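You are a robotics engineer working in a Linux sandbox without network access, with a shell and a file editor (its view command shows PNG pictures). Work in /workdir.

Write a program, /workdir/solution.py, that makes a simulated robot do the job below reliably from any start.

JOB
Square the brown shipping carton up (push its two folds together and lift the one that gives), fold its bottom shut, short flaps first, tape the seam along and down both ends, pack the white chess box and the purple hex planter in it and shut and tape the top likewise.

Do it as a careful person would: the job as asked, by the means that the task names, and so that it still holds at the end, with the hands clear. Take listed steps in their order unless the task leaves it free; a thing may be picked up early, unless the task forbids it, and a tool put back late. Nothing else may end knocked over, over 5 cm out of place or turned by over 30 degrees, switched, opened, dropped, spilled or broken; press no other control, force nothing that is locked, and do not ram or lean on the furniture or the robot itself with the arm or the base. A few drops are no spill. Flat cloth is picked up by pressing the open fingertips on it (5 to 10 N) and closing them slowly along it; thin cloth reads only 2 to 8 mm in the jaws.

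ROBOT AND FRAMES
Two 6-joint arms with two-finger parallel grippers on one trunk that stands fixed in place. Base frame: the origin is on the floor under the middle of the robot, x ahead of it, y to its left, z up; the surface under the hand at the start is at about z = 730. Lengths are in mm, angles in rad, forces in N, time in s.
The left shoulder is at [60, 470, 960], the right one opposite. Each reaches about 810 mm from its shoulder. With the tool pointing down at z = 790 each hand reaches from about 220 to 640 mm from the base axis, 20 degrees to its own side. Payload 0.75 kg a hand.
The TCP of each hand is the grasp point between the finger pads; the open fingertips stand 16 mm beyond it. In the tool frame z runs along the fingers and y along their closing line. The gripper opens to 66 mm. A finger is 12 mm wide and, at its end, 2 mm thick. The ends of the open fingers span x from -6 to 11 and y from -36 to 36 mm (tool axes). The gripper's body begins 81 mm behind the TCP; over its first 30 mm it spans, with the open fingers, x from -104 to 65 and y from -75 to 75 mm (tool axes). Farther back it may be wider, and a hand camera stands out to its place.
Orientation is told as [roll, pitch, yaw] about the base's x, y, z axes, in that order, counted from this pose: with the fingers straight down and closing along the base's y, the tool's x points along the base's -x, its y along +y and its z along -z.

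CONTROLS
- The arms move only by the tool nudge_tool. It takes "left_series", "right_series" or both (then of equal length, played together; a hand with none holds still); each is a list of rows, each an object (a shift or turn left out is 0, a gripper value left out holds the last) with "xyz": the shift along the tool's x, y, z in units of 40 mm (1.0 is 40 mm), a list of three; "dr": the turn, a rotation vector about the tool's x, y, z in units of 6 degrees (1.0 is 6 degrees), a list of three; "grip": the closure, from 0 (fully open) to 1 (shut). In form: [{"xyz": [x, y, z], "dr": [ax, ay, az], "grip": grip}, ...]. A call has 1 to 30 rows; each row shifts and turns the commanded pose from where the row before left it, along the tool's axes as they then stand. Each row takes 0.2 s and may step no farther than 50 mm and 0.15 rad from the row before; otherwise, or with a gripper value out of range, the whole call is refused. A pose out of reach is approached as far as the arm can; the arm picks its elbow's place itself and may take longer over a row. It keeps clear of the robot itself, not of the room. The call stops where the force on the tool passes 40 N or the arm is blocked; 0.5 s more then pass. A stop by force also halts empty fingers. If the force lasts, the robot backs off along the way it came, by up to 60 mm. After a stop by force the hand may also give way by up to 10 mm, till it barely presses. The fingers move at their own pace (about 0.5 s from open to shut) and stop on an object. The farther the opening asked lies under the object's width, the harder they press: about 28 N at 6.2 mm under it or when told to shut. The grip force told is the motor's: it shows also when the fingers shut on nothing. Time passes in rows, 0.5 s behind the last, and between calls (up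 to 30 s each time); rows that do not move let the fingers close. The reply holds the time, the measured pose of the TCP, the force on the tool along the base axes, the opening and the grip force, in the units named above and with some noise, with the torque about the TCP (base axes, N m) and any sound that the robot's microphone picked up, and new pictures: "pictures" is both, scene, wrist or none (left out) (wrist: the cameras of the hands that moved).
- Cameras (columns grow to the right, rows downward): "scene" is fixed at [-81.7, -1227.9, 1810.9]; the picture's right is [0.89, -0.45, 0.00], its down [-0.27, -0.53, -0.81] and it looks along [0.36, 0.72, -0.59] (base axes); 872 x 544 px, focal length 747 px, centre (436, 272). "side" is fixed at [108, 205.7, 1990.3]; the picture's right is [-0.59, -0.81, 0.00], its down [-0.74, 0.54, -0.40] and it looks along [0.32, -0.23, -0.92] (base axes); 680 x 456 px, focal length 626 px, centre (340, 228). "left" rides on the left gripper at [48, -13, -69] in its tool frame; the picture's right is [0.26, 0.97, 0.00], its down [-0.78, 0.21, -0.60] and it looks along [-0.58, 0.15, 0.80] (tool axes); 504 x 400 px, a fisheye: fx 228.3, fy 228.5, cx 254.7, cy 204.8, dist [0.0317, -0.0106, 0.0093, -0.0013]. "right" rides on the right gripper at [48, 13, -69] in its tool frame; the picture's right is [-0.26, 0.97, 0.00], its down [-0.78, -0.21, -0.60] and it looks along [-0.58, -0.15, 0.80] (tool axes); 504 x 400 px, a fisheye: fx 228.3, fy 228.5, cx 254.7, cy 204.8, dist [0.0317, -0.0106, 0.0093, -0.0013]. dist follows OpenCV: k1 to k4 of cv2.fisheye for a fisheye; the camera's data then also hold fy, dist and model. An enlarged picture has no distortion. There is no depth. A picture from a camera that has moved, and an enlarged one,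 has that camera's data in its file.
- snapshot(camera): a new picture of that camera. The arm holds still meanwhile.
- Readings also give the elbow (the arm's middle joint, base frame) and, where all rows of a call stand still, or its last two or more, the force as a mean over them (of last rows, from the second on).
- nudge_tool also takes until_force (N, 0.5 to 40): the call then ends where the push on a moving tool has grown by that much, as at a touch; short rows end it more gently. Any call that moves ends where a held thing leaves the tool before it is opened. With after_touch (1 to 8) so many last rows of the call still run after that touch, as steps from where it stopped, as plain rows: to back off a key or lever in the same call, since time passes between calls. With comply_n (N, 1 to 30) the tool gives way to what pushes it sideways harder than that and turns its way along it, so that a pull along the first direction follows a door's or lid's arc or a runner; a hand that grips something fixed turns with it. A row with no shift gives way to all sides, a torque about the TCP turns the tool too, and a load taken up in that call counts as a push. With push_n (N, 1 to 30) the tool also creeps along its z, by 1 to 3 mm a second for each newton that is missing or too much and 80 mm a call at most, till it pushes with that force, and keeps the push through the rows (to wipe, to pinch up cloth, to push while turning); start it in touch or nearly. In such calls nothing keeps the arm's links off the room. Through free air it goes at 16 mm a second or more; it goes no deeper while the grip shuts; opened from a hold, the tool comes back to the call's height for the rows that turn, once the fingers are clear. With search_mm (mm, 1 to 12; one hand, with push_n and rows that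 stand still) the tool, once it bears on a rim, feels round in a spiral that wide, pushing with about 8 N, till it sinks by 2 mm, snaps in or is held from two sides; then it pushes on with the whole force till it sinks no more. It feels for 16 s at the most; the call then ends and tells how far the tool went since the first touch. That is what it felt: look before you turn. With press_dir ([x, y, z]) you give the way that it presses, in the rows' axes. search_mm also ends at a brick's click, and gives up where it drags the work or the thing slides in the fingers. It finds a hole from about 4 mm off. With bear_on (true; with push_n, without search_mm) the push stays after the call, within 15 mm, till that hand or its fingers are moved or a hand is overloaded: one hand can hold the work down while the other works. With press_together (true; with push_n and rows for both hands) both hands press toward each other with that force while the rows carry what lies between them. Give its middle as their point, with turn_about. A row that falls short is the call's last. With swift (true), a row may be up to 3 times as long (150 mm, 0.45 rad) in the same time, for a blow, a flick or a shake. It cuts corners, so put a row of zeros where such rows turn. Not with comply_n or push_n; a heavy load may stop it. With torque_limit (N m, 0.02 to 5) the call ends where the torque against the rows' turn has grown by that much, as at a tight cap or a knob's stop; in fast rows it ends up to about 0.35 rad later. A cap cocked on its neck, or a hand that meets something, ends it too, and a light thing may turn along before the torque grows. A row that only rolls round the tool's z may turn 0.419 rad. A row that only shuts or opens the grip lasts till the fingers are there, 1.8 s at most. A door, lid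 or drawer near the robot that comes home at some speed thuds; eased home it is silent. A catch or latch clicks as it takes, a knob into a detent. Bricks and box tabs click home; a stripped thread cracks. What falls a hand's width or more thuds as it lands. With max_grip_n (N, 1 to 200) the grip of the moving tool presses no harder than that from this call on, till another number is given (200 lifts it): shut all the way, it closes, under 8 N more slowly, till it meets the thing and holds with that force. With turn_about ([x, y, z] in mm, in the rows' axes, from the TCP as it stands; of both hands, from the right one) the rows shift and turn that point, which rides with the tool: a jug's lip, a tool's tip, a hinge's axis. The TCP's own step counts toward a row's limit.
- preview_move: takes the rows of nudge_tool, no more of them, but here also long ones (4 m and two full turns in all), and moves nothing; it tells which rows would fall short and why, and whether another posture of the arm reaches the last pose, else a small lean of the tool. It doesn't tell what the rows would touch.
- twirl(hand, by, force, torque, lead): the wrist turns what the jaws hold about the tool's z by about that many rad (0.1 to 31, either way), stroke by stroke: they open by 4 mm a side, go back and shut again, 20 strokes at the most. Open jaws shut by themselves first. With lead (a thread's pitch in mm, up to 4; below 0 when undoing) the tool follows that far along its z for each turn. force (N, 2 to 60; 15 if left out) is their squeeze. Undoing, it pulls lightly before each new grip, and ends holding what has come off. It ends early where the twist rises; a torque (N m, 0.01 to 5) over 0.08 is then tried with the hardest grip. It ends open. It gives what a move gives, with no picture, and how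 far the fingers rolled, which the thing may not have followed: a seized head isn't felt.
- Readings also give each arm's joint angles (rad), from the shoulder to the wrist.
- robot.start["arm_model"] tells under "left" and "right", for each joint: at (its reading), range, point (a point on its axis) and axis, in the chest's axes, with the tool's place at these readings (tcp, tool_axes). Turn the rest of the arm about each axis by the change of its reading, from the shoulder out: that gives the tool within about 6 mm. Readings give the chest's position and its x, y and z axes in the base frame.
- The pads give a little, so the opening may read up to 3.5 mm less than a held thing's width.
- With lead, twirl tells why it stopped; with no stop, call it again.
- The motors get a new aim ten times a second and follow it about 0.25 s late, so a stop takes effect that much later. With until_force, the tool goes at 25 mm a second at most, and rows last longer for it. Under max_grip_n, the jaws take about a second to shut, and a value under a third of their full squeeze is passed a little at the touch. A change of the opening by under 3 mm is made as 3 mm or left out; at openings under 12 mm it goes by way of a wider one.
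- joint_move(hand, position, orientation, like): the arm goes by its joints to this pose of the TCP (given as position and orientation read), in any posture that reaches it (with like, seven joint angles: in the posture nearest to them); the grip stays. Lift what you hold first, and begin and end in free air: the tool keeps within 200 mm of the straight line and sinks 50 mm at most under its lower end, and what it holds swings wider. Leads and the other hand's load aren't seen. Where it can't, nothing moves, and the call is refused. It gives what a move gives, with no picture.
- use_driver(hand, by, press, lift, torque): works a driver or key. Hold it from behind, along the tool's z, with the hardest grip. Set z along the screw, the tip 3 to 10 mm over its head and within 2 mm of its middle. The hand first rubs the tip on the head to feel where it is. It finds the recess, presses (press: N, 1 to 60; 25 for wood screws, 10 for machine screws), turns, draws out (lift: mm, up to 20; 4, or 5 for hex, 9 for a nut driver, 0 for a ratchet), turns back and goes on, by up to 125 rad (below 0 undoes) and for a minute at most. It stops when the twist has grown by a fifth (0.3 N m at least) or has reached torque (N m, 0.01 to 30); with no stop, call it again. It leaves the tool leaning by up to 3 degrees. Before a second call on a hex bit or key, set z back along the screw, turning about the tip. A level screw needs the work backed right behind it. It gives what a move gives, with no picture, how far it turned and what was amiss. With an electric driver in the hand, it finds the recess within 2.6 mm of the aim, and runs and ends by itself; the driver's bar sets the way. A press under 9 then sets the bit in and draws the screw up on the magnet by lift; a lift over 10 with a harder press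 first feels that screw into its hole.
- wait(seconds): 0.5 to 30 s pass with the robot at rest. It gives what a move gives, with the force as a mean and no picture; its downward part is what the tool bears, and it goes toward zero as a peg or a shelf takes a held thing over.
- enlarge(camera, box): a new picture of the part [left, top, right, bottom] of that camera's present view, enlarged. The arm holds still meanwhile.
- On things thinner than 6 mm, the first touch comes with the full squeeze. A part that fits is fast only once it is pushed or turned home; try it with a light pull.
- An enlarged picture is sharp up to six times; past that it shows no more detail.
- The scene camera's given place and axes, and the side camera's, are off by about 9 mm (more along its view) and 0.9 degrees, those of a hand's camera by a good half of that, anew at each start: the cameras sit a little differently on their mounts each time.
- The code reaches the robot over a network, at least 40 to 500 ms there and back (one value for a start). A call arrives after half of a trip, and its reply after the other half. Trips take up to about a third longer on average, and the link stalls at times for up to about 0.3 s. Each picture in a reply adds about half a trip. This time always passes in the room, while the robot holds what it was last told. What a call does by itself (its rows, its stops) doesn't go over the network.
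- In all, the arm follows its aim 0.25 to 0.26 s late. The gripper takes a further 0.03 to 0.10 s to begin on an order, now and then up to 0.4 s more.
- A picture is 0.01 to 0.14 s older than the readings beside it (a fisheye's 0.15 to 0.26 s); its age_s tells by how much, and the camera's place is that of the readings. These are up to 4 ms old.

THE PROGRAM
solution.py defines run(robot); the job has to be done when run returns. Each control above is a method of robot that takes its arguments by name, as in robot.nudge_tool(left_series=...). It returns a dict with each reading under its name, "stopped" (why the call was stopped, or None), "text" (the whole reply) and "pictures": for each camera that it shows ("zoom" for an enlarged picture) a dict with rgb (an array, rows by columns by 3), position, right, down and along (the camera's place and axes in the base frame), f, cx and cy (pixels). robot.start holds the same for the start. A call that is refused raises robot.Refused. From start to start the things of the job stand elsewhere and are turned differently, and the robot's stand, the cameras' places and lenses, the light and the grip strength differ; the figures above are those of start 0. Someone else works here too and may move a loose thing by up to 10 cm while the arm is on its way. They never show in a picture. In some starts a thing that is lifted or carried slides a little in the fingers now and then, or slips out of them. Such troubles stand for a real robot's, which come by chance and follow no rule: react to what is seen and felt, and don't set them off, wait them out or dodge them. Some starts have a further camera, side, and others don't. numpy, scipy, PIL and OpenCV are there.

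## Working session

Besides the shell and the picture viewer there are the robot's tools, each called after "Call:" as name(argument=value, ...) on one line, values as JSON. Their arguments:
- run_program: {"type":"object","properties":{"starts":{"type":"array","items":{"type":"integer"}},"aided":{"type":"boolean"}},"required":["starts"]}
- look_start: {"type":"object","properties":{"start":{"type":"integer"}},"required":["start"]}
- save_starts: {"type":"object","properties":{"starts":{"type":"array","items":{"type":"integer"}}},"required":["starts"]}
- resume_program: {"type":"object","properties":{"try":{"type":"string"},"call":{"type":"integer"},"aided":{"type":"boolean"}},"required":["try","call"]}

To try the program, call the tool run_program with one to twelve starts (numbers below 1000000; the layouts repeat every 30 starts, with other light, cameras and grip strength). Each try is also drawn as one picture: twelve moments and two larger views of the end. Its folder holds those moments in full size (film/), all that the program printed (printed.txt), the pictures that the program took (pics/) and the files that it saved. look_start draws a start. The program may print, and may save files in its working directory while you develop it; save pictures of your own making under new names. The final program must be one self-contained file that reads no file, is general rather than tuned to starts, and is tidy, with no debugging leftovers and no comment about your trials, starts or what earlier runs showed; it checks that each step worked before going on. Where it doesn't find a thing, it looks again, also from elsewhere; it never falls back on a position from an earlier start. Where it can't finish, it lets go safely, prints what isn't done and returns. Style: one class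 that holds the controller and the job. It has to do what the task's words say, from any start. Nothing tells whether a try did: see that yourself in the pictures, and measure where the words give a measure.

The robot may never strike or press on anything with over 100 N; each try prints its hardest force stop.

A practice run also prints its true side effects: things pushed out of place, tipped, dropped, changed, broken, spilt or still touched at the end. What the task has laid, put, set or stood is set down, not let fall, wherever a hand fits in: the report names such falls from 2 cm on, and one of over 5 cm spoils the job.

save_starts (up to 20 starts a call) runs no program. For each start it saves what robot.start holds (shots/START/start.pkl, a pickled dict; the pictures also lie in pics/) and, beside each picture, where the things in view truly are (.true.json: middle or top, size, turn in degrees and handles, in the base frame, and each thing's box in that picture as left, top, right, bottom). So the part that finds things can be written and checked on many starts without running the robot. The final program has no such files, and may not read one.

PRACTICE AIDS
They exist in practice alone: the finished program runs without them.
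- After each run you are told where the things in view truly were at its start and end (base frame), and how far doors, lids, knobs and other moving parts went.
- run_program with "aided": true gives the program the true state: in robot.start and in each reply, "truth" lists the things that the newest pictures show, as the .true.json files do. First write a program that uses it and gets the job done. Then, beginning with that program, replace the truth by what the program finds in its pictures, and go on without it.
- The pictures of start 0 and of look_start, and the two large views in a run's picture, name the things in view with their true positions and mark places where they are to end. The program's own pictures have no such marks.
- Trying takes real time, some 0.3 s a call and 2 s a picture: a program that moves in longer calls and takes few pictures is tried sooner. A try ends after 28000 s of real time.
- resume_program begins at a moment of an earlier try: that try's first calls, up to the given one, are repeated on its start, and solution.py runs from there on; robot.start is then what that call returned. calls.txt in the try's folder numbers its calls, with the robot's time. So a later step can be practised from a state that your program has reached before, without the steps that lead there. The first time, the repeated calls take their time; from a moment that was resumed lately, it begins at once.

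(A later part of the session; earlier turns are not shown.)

View /workdir/view/a.png

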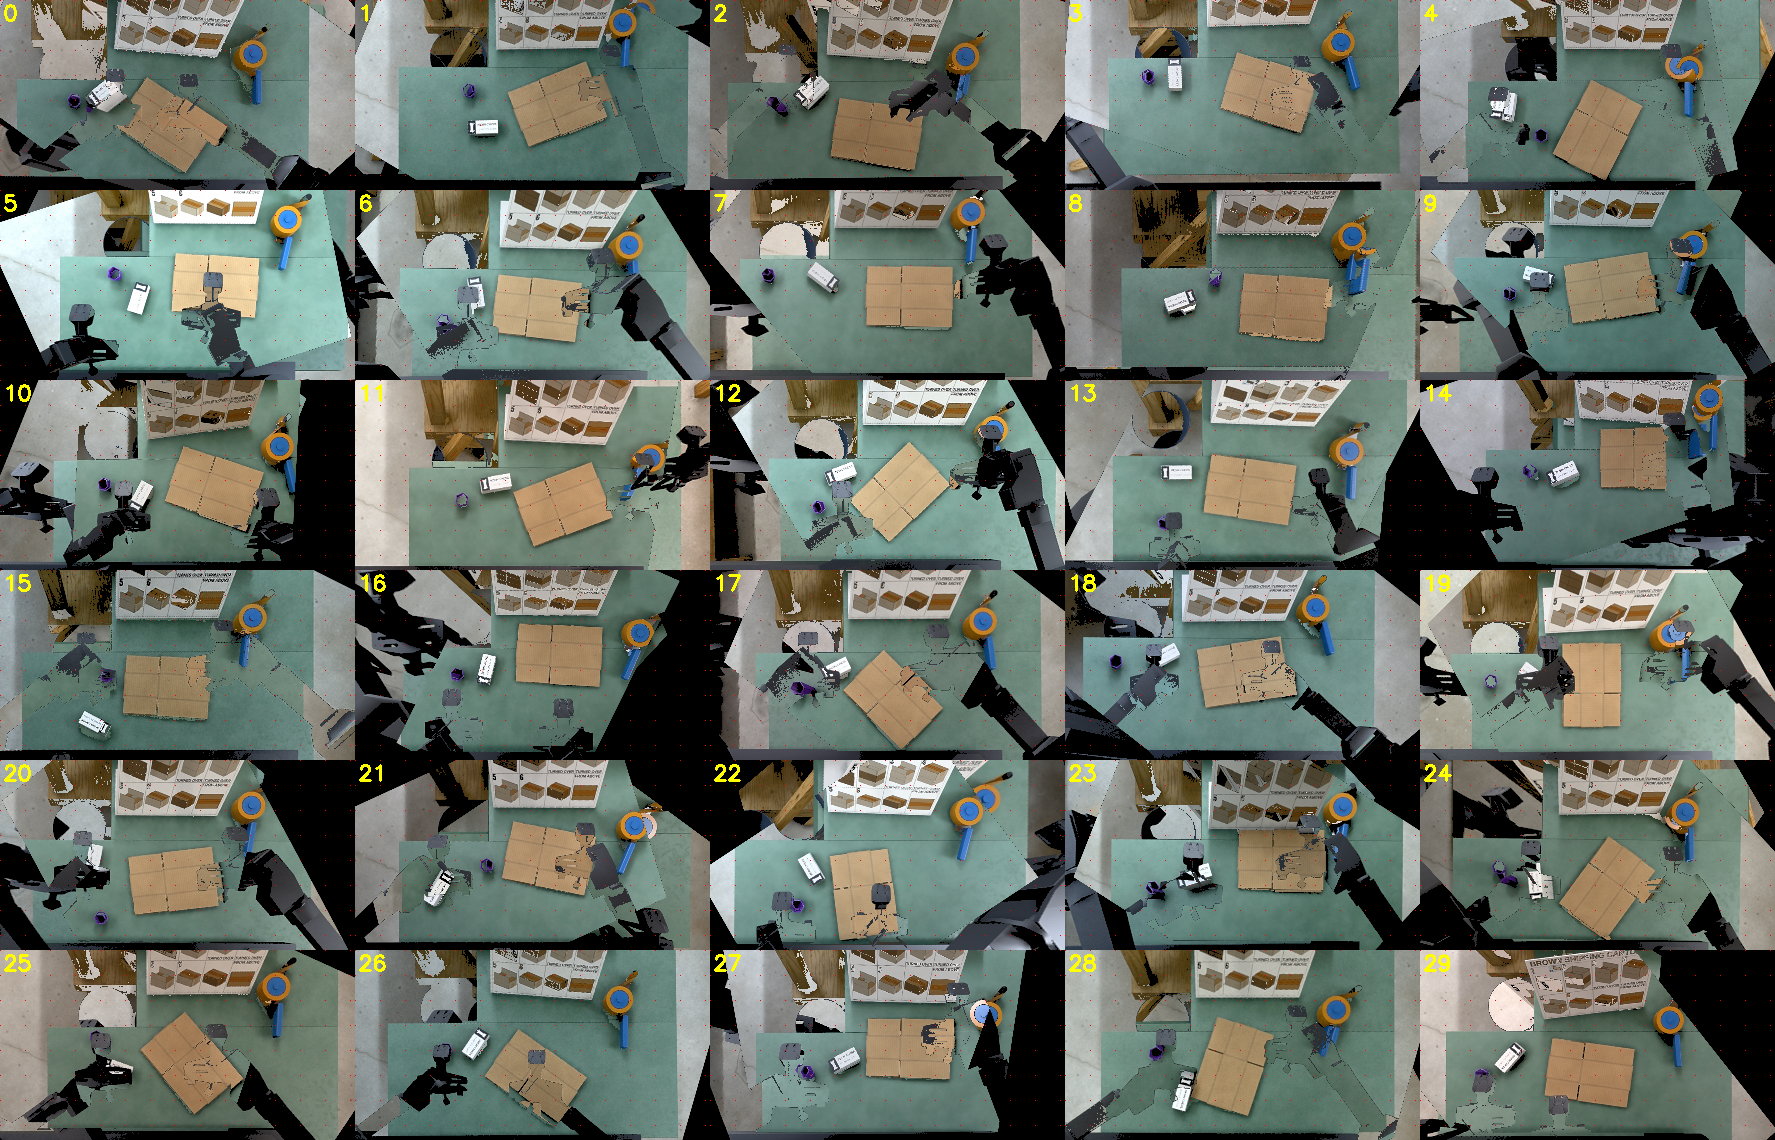

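```bash
cd /workdir; ls; ls src dev tests tools; wc -l src/*.py dev/*.py
```

```text
dev
pics
runs
shots
solution.py
src
start0
tests
tools
view
dev:
__pycache__
cam.py
clear.py
data.py
fake.py
flip.py
gun.py
hook.py
lib.py
off.py
steps.py
truths.pkl
vis.py

src:
00_head.py
10_arm.py
20_see.py
30_survey.py
99_tail.py

tests:
common.py
flip.py
t.py
v.py

tools:
bird.py
build
handgrid.py
ident.py
lg
lgs
mont.py
summ.py
  115 src/00_head.py
  276 src/10_arm.py
  218 src/20_see.py
   82 src/30_survey.py
    3 src/99_tail.py
   21 dev/cam.py
   21 dev/clear.py
   17 dev/data.py
   17 dev/fake.py
   30 dev/flip.py
   75 dev/gun.py
   54 dev/hook.py
  224 dev/lib.py
    5 dev/off.py
  131 dev/steps.py
   25 dev/vis.py
 1314 total
```

```bash
cd /workdir; cat src/00_head.py src/10_arm.py
```

```text
"""Squares a flat carton, shuts and tapes its bottom, packs it, and shuts and tapes its top.

Lengths are in mm, forces in N; angles are in degrees unless they belong to a joint.
"""
from collections import namedtuple
from itertools import product
from types import SimpleNamespace

import cv2
import numpy as np
from scipy.spatial import ConvexHull
from scipy.spatial.distance import cdist
from scipy.spatial.transform import Rotation

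X, Y, Z = np.eye(3)
LEVEL = np.array([1.0, 1.0, 0.0])
DOWN = np.diag([-1.0, 1.0, -1.0])
HANDS = ("left", "right")
TABLE = 730.0
Unfinished = RuntimeError

# A pose of the TCP, with the closure of the grip and the force with which the hand is to push there.
Way = namedtuple("Way", "p R grip push", defaults=(None, None))
# A convex body in its place, with the weights of log red, green and blue by which it stands out.
Part = namedtuple("Part", "body p R tint")
# The middle and axes of the carton (x along the long walls, y along the tube), the angle between its walls, and
# how far its flaps are folded: those at the -y and the +y end, each on the -x, +x, -z and +z wall.
Carton = namedtuple("Carton", "p R angle flaps")


def vec(*values):
    return np.array(values if len(values) > 1 else values[0], float)


def norm(v):
    return float(np.linalg.norm(v))


def unit(v):
    return vec(v) / norm(v)


def sin(degrees):
    return np.sin(np.radians(degrees))


def cos(degrees):
    return np.cos(np.radians(degrees))


def wrap(degrees, period=360.0):
    return (degrees + period / 2) % period - period / 2


def heading(v):
    return float(np.degrees(np.arctan2(v[1], v[0])))


def toward(degrees):
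    return vec(cos(degrees), sin(degrees), 0)


def spin(rotation_vector):
    return cv2.Rodrigues(vec(rotation_vector))[0]


def swing(axis, angles):
    """The rotations about a unit axis by any array of angles in rad."""
    K = np.cross(np.eye(3), axis)
    angles = np.asarray(angles)[..., None, None]
    return np.eye(3) + np.sin(angles) * K + (1 - np.cos(angles)) * (K @ K)


def turn(axis, degrees):
    return spin(unit(axis) * np.radians(degrees))


def twist(R):
    return Rotation.from_matrix(R).as_rotvec()


def frame(z, y):
    """The rotation whose z axis is z and whose y axis is as near to y as can be."""
    z = unit(z)
    y = unit(y - z * (y @ z))
    return np.column_stack([np.cross(y, z), y, z])


def solid(corners, spacing=9.0, above=-np.inf):
    """A convex body: its faces, and points along its edges (above a height) with the two faces that meet at each."""
    hull = ConvexHull(vec(corners))
    samples = []
    for face, (triangle, neighbours) in enumerate(zip(hull.simplices, hull.neighbors)):
        for k, other in enumerate(neighbours):
            sides = hull.equations[[face, other]]
            if other > face and sides[0, :3] @ sides[1, :3] < 0.998:
                a, b = hull.points[np.delete(triangle, k)]
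                count = round(norm(b - a) / spacing) if max(a[2], b[2]) > above else 0
                samples += [(a + (b - a) * (i + 0.5) / count, unit(b - a), sides) for i in range(count)]
    points, tangents, sides = map(np.array, zip(*samples))
    return SimpleNamespace(faces=np.unique(hull.equations.round(5), axis=0), half=np.abs(hull.points).max(0),
                           points=points, tangents=tangents, sides=sides)


def block(*size):
    return solid(vec(list(product((-0.5, 0.5), repeat=3))) * size)


def prism(radius, height, sides):
    return solid([toward(360 * k / sides) * radius + Z * z * height for k in range(sides) for z in (-0.5, 0.5)])


class CartonPacker:
    """The controller of the two arms, the vision, and the job."""

    # ------------------------------------------------------------------ the arms

    SHOULDER = {"left": vec(60, 470, 960), "right": vec(60, -470, 960)}
    UPPER_ARM, FOREARM, HAND, ELBOW_OFFSET = 305.94, 300.0, 200.0, 0.1974
    JOINT_LOW = vec(-3.054, -1.815, 0.035, -3.054, -1.832, -3.054)
    JOINT_HIGH = vec(3.054, 1.2217, 3.106, 3.054, 2.199, 3.054)
    STIFFNESS = vec(43, 265, 227, 10.4, 37.1, 10.4)  # N m per rad
    FRICTION = vec(4.5, 10, 9.5, 3.5, 3, 6) / 1000  # rad by which a joint trails its aim
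    UNBORNE = vec(0, 11, 6, 2, 3, 0)  # weight at the hand that each joint's motor doesn't make up for
    FINGERTIP = vec(4, 0, 16)

    def __init__(self, robot):
        self.robot = robot
        self.reading = dict(robot.start)
        self.sounds = []
        self.errors = {h: np.zeros(12) for h in HANDS}  # of the six joints' readings, and of the camera's mount
        self.aim = {h: self.forward(h, self.angles(h)) for h in HANDS}
        self.goal = {h: Way(*self.pose(h)) for h in HANDS}
        self.lead = {h: np.zeros(6) for h in HANDS}
        self.trim = {h: np.zeros(3) for h in HANDS}
        self.point = {h: self.FINGERTIP for h in HANDS}
        self.load = {h: None for h in HANDS}
        self.held = {h: np.zeros((0, 4)) for h in HANDS}
        self.adrift = set(HANDS)
        self.things = {}

    def links(self, hand, q):
        """The point and axis of each joint, and the pose of the TCP, at these joint angles."""
        side = 1 if hand == "right" else -1
        p, R, joints = self.SHOULDER[hand], np.eye(3), []
        chain = ((side * Z, 0, 0), (Y, self.ELBOW_OFFSET, self.UPPER_ARM), (Y, -self.ELBOW_OFFSET, self.FOREARM),
                 (side * Z, 0, 0), (Y, 0, 0), (side * Z, 0, self.HAND))
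        for angle, (axis, offset, length) in zip(np.moveaxis(q, -1, 0), chain):
            joints.append((p, R @ axis))
            R = R @ (swing(axis, angle + offset) if angle.ndim else spin(axis * (angle + offset)))
            p = p + R[..., 2] * length
        return joints, p, R

    def forward(self, hand, q):
        return self.links(hand, q)[1:]

    def joints(self, hand, p, R):
        """The joint angles for a pose of the TCP, or None where the arm is too short."""
        side = 1 if hand == "right" else -1
        w = p - R[:, 2] * self.HAND - self.SHOULDER[hand]
        bend = (w @ w - self.UPPER_ARM ** 2 - self.FOREARM ** 2) / (2 * self.UPPER_ARM * self.FOREARM)
        if abs(bend) > 0.985:
            return None
        elbow = np.arccos(bend)
        waist = np.arctan2(w[1], w[0])
        pitch = (np.arctan2(np.hypot(w[0], w[1]), w[2])
                 - np.arctan2(self.FOREARM * np.sin(elbow), self.UPPER_ARM + self.FOREARM * bend))
        M = (spin(Z * waist) @ spin(Y * (pitch + elbow))).T @ R
        return vec(side * waist, pitch - self.ELBOW_OFFSET, elbow + self.ELBOW_OFFSET,
                   side * np.arctan2(M[1, 2], M[0, 2]), np.arccos(np.clip(M[2, 2], -1, 1)),
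                   side * np.arctan2(M[2, 1], -M[2, 0]))

    def margin(self, hand, ways):
        """How far, in rad, the joints stay from their limits and from a wrist flip along these poses."""
        Q = [self.joints(hand, w[0], w[1]) for w in ways]
        if any(q is None for q in Q):
            return -9.0
        Q = vec(Q)
        if len(Q) > 1 and np.abs(np.diff(Q, axis=0)).max() > 2.5:
            return -1.0
        Q = Q - self.errors[hand][:6]
        return min((Q - self.JOINT_LOW).min(), (self.JOINT_HIGH - Q).min(), Q[:, 4].min() - 0.15)

    def angles(self, hand):
        return np.delete(vec(self.reading[hand + "_joint angles"]), 2)

    def pose(self, hand):
        """Where the TCP truly is, by the readings and their known errors."""
        return self.forward(hand, self.angles(hand) + self.errors[hand][:6])

    def width(self, hand):
        return self.reading[hand + "_width"]

    def call(self, name, **arguments):
        reply = getattr(self.robot, name)(**arguments)
        self.reading.update(reply)
        self.sounds += [line for line in reply.get("text", "").split("\n") if line.startswith("heard")]
        return reply

    def yielding(self, hand, q, way):
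        """The joint offsets that make up for the arm's sag and its load, and bring about the wanted push."""
        joints, p, R = self.links(hand, q)

        def torques(point, force):
            return vec([np.cross(axis, p + R @ point - at) @ force for at, axis in joints]) / 1000

        torque = torques(-100 * Z, Z) * self.UNBORNE
        if self.load[hand] is not None:
            torque += torques(self.load[hand][0], Z * self.load[hand][1])
        if way.push is not None:
            torque += torques(self.point[hand], way.push)
        return torque / self.STIFFNESS

    def between(self, hand, a, b, share, by_joints):
        """The pose that lies this share of the way from a to b."""
        if by_joints:
            qa, qb = self.joints(hand, a.p, a.R), self.joints(hand, b.p, b.R)
            if qa is None or qb is None:
                raise Unfinished(f"the {hand} hand can't reach {b.p.round()}")
            p, R = self.forward(hand, qa + (qb - qa) * share)
        else:
            p, R = a.p + (b.p - a.p) * share, a.R @ spin(twist(a.R.T @ b.R) * share)
        pushes = [np.zeros(3) if w.push is None else w.push for w in (a, b)]
        return Way(p, R, b.grip, pushes[0] + (pushes[1] - pushes[0]) * share)

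    def sample(self, routes, step, by_joints):
        """Cuts the hands' routes into equally many poses that lie at most step apart."""
        poses = {h: [] for h in routes}
        last = {h: self.goal[h] for h in routes}
        for i in range(max(map(len, routes.values()))):
            ends = {h: Way(*route[min(i, len(route) - 1)]) for h, route in routes.items()}
            count = 1
            for h, end in ends.items():
                probe = [self.between(h, last[h], end, k / 6, by_joints) for k in range(7)]
                for a, b in zip(probe, probe[1:]):
                    count = max(count, 6 * norm(b.p - a.p) / step, 6 * norm(twist(a.R.T @ b.R)) / 0.135,
                                6 * norm(b.push - a.push) / 4)
            count = int(np.ceil(count - 1e-6))
            for h, end in ends.items():
                poses[h] += [self.between(h, last[h], end, (k + 1) / count, by_joints) for k in range(count)]
            last = ends
        return poses

    def aims(self, hand, poses):
        """What has to be commanded for the soft, sticking joints to pass through these poses."""
        before = self.joints(hand, self.goal[hand].p, self.goal[hand].R)
        lead, aims = self.lead[hand], []
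        for way in poses:
            q = self.joints(hand, way.p, way.R)
            trimmed = self.joints(hand, way.p + self.trim[hand], way.R)
            if q is None or trimmed is None or np.abs(q - before).max() > 1.2:
                raise Unfinished(f"the {hand} hand can't reach {way.p.round()}")
            lead = np.clip(lead + 4 * (q - before), -self.FRICTION, self.FRICTION)
            aimed = trimmed - self.errors[hand][:6] + lead + self.yielding(hand, q, way)
            limited = np.clip(aimed, self.JOINT_LOW + 0.01, self.JOINT_HIGH - 0.01)
            if np.abs(limited - aimed).max() > 0.08:
                raise Unfinished(f"the {hand} hand can't reach {way.p.round()}")
            aims.append(Way(*self.forward(hand, limited), way.grip))
            before = q
        return aims, lead

    def move(self, left=None, right=None, step=42.0, by_joints=False, **options):
        """Moves one hand or both through the given poses; tells whether they got to the end."""
        routes = {h: r if isinstance(r, list) else [r] for h, r in zip(HANDS, (left, right)) if r is not None}
        poses = self.sample(routes, step, by_joints)
        planned = {h: self.aims(h, poses[h]) for h in routes}
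        rows, reached = {h: [] for h in routes}, []
        last = {h: Way(*self.aim[h]) for h in routes}
        for ends in zip(*(planned[h][0] for h in routes)):
            ends = dict(zip(routes, ends))
            count = int(1 + max(max(norm(e.p - last[h].p) / 49, norm(twist(last[h].R.T @ e.R)) / 0.148)
                                for h, e in ends.items()))
            for k in range(count):
                for h, end in ends.items():
                    a, b = last[h], self.between(h, last[h], end, 1 / (count - k), False)
                    row = {"xyz": (a.R.T @ (b.p - a.p) / 40).tolist(),
                           "dr": (np.degrees(twist(a.R.T @ b.R)) / 6).tolist()}
                    rows[h].append(row if b.grip is None else {**row, "grip": float(b.grip)})
                    last[h] = b
                reached.append(dict(last))
        for first in range(0, len(reached), 30):
            series = {h + "_series": rows[h][first:first + 30] for h in routes}
            reply = self.call("nudge_tool", **series, **options)
            if reply["stopped"] or "out of reach" in reply["text"] or "fell short" in reply["text"]:
                for h in routes:
                    self.aim[h], self.goal[h] = self.forward(h, self.angles(h)), Way(*self.pose(h))
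                    self.lead[h], self.trim[h] = np.zeros(6), np.zeros(3)
                    self.adrift.add(h)
                return False
            for h in routes:
                self.aim[h] = reached[first:first + 30][-1][h][:2]
        for h in routes:
            self.goal[h], self.lead[h] = poses[h][-1], planned[h][1]
        return True

    def anchor(self):
        """Commands a pose in absolute terms for each hand whose aim is no longer known exactly."""
        for hand in sorted(self.adrift):
            p, R = self.aim[hand]
            try:
                self.call("joint_move", hand=hand, position=p.tolist(),
                          orientation=Rotation.from_matrix(R @ DOWN).as_euler("xyz").tolist())
                self.adrift.discard(hand)
            except self.robot.Refused:
                continue

    def lag(self, hand):
        """How far the hand's working point still is from where it was sent."""
        p, R = self.pose(hand)
        goal = self.goal[hand]
        return goal.p + goal.R @ self.point[hand] - p - R @ self.point[hand]

    def shifted(self, hand, by=(0, 0, 0), grip=None):
        return Way(self.goal[hand].p + vec(by), self.goal[hand].R, grip)

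    def grip(self, hand, closure, **options):
        return self.move(**{hand: self.goal[hand]._replace(grip=closure)}, **options)


    # ------------------------------------------------------------------ ways through the room

    # Balls (x, y, z, radius, in the tool's axes) that fill a shut hand; the first four move with the fingers.
    BALLS = vec((3, 4, 0, 16), (3, -4, 0, 16), (0, 22, -42, 25), (0, -22, -42, 25), (0, 58, -90, 25), (0, -58, -90, 25),
                (0, 0, -95, 30), (54, 0, -85, 20), (-82, 0, -105, 34), (-40, 0, -120, 30), (0, 0, -145, 38),
                (0, 0, -200, 45))
    ROOM = [Part(block(1400, 2000, 200), vec(400, 0, TABLE - 100), np.eye(3), None),
            Part(block(600, 1500, 300), vec(-110, 0, 690), np.eye(3), None)]

    def balls(self, hand, q):
        """Middles and radii of balls that fill the arm, the hand and what it holds."""
        joints, p, R = self.links(hand, q)
        local = np.vstack([self.BALLS, self.held[hand]])
        local[:4, 1] += np.sign(local[:4, 1]) * self.width(hand) / 2
        shoulder, elbow, wrist = (joints[k][0] for k in (1, 2, 4))
        arm = [wrist + (elbow - wrist) * share for share in (0.25, 0.5, 0.75, 1)] + [(elbow + shoulder) / 2]
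        return (np.concatenate([p[..., None, :] + local[:, :3] @ np.swapaxes(R, -1, -2), np.stack(arm, -2)], -2),
                np.append(local[:, 3], np.full(len(arm), 48)))

    def clearance(self, hand, q, ignore=()):
        """How far the arm keeps from the room, the things in it and the other arm."""
        middles, radii = self.balls(hand, q)
        other = HANDS[hand == "left"]
        others, other_radii = self.balls(other, self.angles(other) + self.errors[other][:6])
        gaps = [(cdist(middles.reshape(-1, 3), others) - other_radii - 12).min(1).reshape(middles.shape[:-1])]
        for part in self.ROOM + [part for name, parts in self.things.items() if name not in ignore for part in parts]:
            beyond = np.abs((middles - part.p) @ part.R) - part.body.half
            gaps.append(np.linalg.norm(np.maximum(beyond, 0), axis=-1) + np.minimum(beyond.max(-1), 0))
        return (np.min(gaps, 0) - radii).min(-1)

    def route(self, hand, way):
        """Joint angles on a short way to a pose that keeps clear of everything."""
        ends = [self.joints(hand, w.p, w.R) for w in (self.goal[hand], way)]
        if ends[0] is None or ends[1] is None:
            raise Unfinished(f"the {hand} hand can't reach {way.p.round()}")
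        first, last = ends
        at_ends = self.clearance(hand, vec(ends))
        weights = vec(450, 450, 350, 120, 160, 60)
        shares = np.linspace(0, 1, 9)[1:, None]

        def costs(vias):
            stops = np.concatenate([np.broadcast_to(first, (len(vias), 1, 6)), vias,
                                    np.broadcast_to(last, (len(vias), 1, 6))], 1)
            q = (stops[:, :-1, None] + np.diff(stops, axis=1)[:, :, None] * shares).reshape(len(vias), -1, 6)
            wanted = np.minimum(32, np.minimum(*(gap - 3 + 0.2 * np.linalg.norm((q - end) * weights, axis=-1)
                                                 for gap, end in zip(at_ends, ends))))
            outreach = np.sin(q[..., 1] + self.ELBOW_OFFSET) + np.sin(q[..., 1] + q[..., 2])
            lack = np.maximum(wanted - self.clearance(hand, q), 100 * (0.45 - outreach)).max(1).clip(0)
            return np.linalg.norm(np.diff(stops, axis=1) * weights, axis=-1).sum(1) + 60 * lack, lack

        best = first + (last - first) * vec(1 / 3, 2 / 3)[:, None]
        if costs(best[None])[1][0] == 0:
            return [last]
        dice = np.random.default_rng(0)
        low, high = np.maximum(self.JOINT_LOW + 0.15, vec(-9, -9, 0.6, -9, 0.3, -9)), self.JOINT_HIGH - 0.15
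        for scale in (1, 1, 0.6, 0.4, 0.25, 0.15, 0.1):
            vias = best + scale * (dice.normal(size=(160, 2, 6)) + dice.normal(size=(160, 1, 6))) * 90 / weights.clip(200)
            vias[:20] = vec(ends) + dice.normal(size=(20, 2, 6)) * 0.08 - vec(0, 0.3, 0, 0, 0, 0)
            vias = np.concatenate([best[None], np.clip(vias, low, high)])
            cost, lack = costs(vias)
            best = vias[cost.argmin()]
        if lack[cost.argmin()] > 14:
            raise Unfinished(f"the {hand} hand finds no free way to {way.p.round()}")
        return [*best, last]

    def travel(self, hand, way, step=42.0):
        """Takes a hand to a pose through free air."""
        for _ in range(3):
            ways = [Way(*self.forward(hand, q), way.grip) for q in self.route(hand, way)]
            if self.move(**{hand: ways}, by_joints=True, step=step):
                return
        raise Unfinished(f"the {hand} hand is held up on its way to {way.p.round()}")
```

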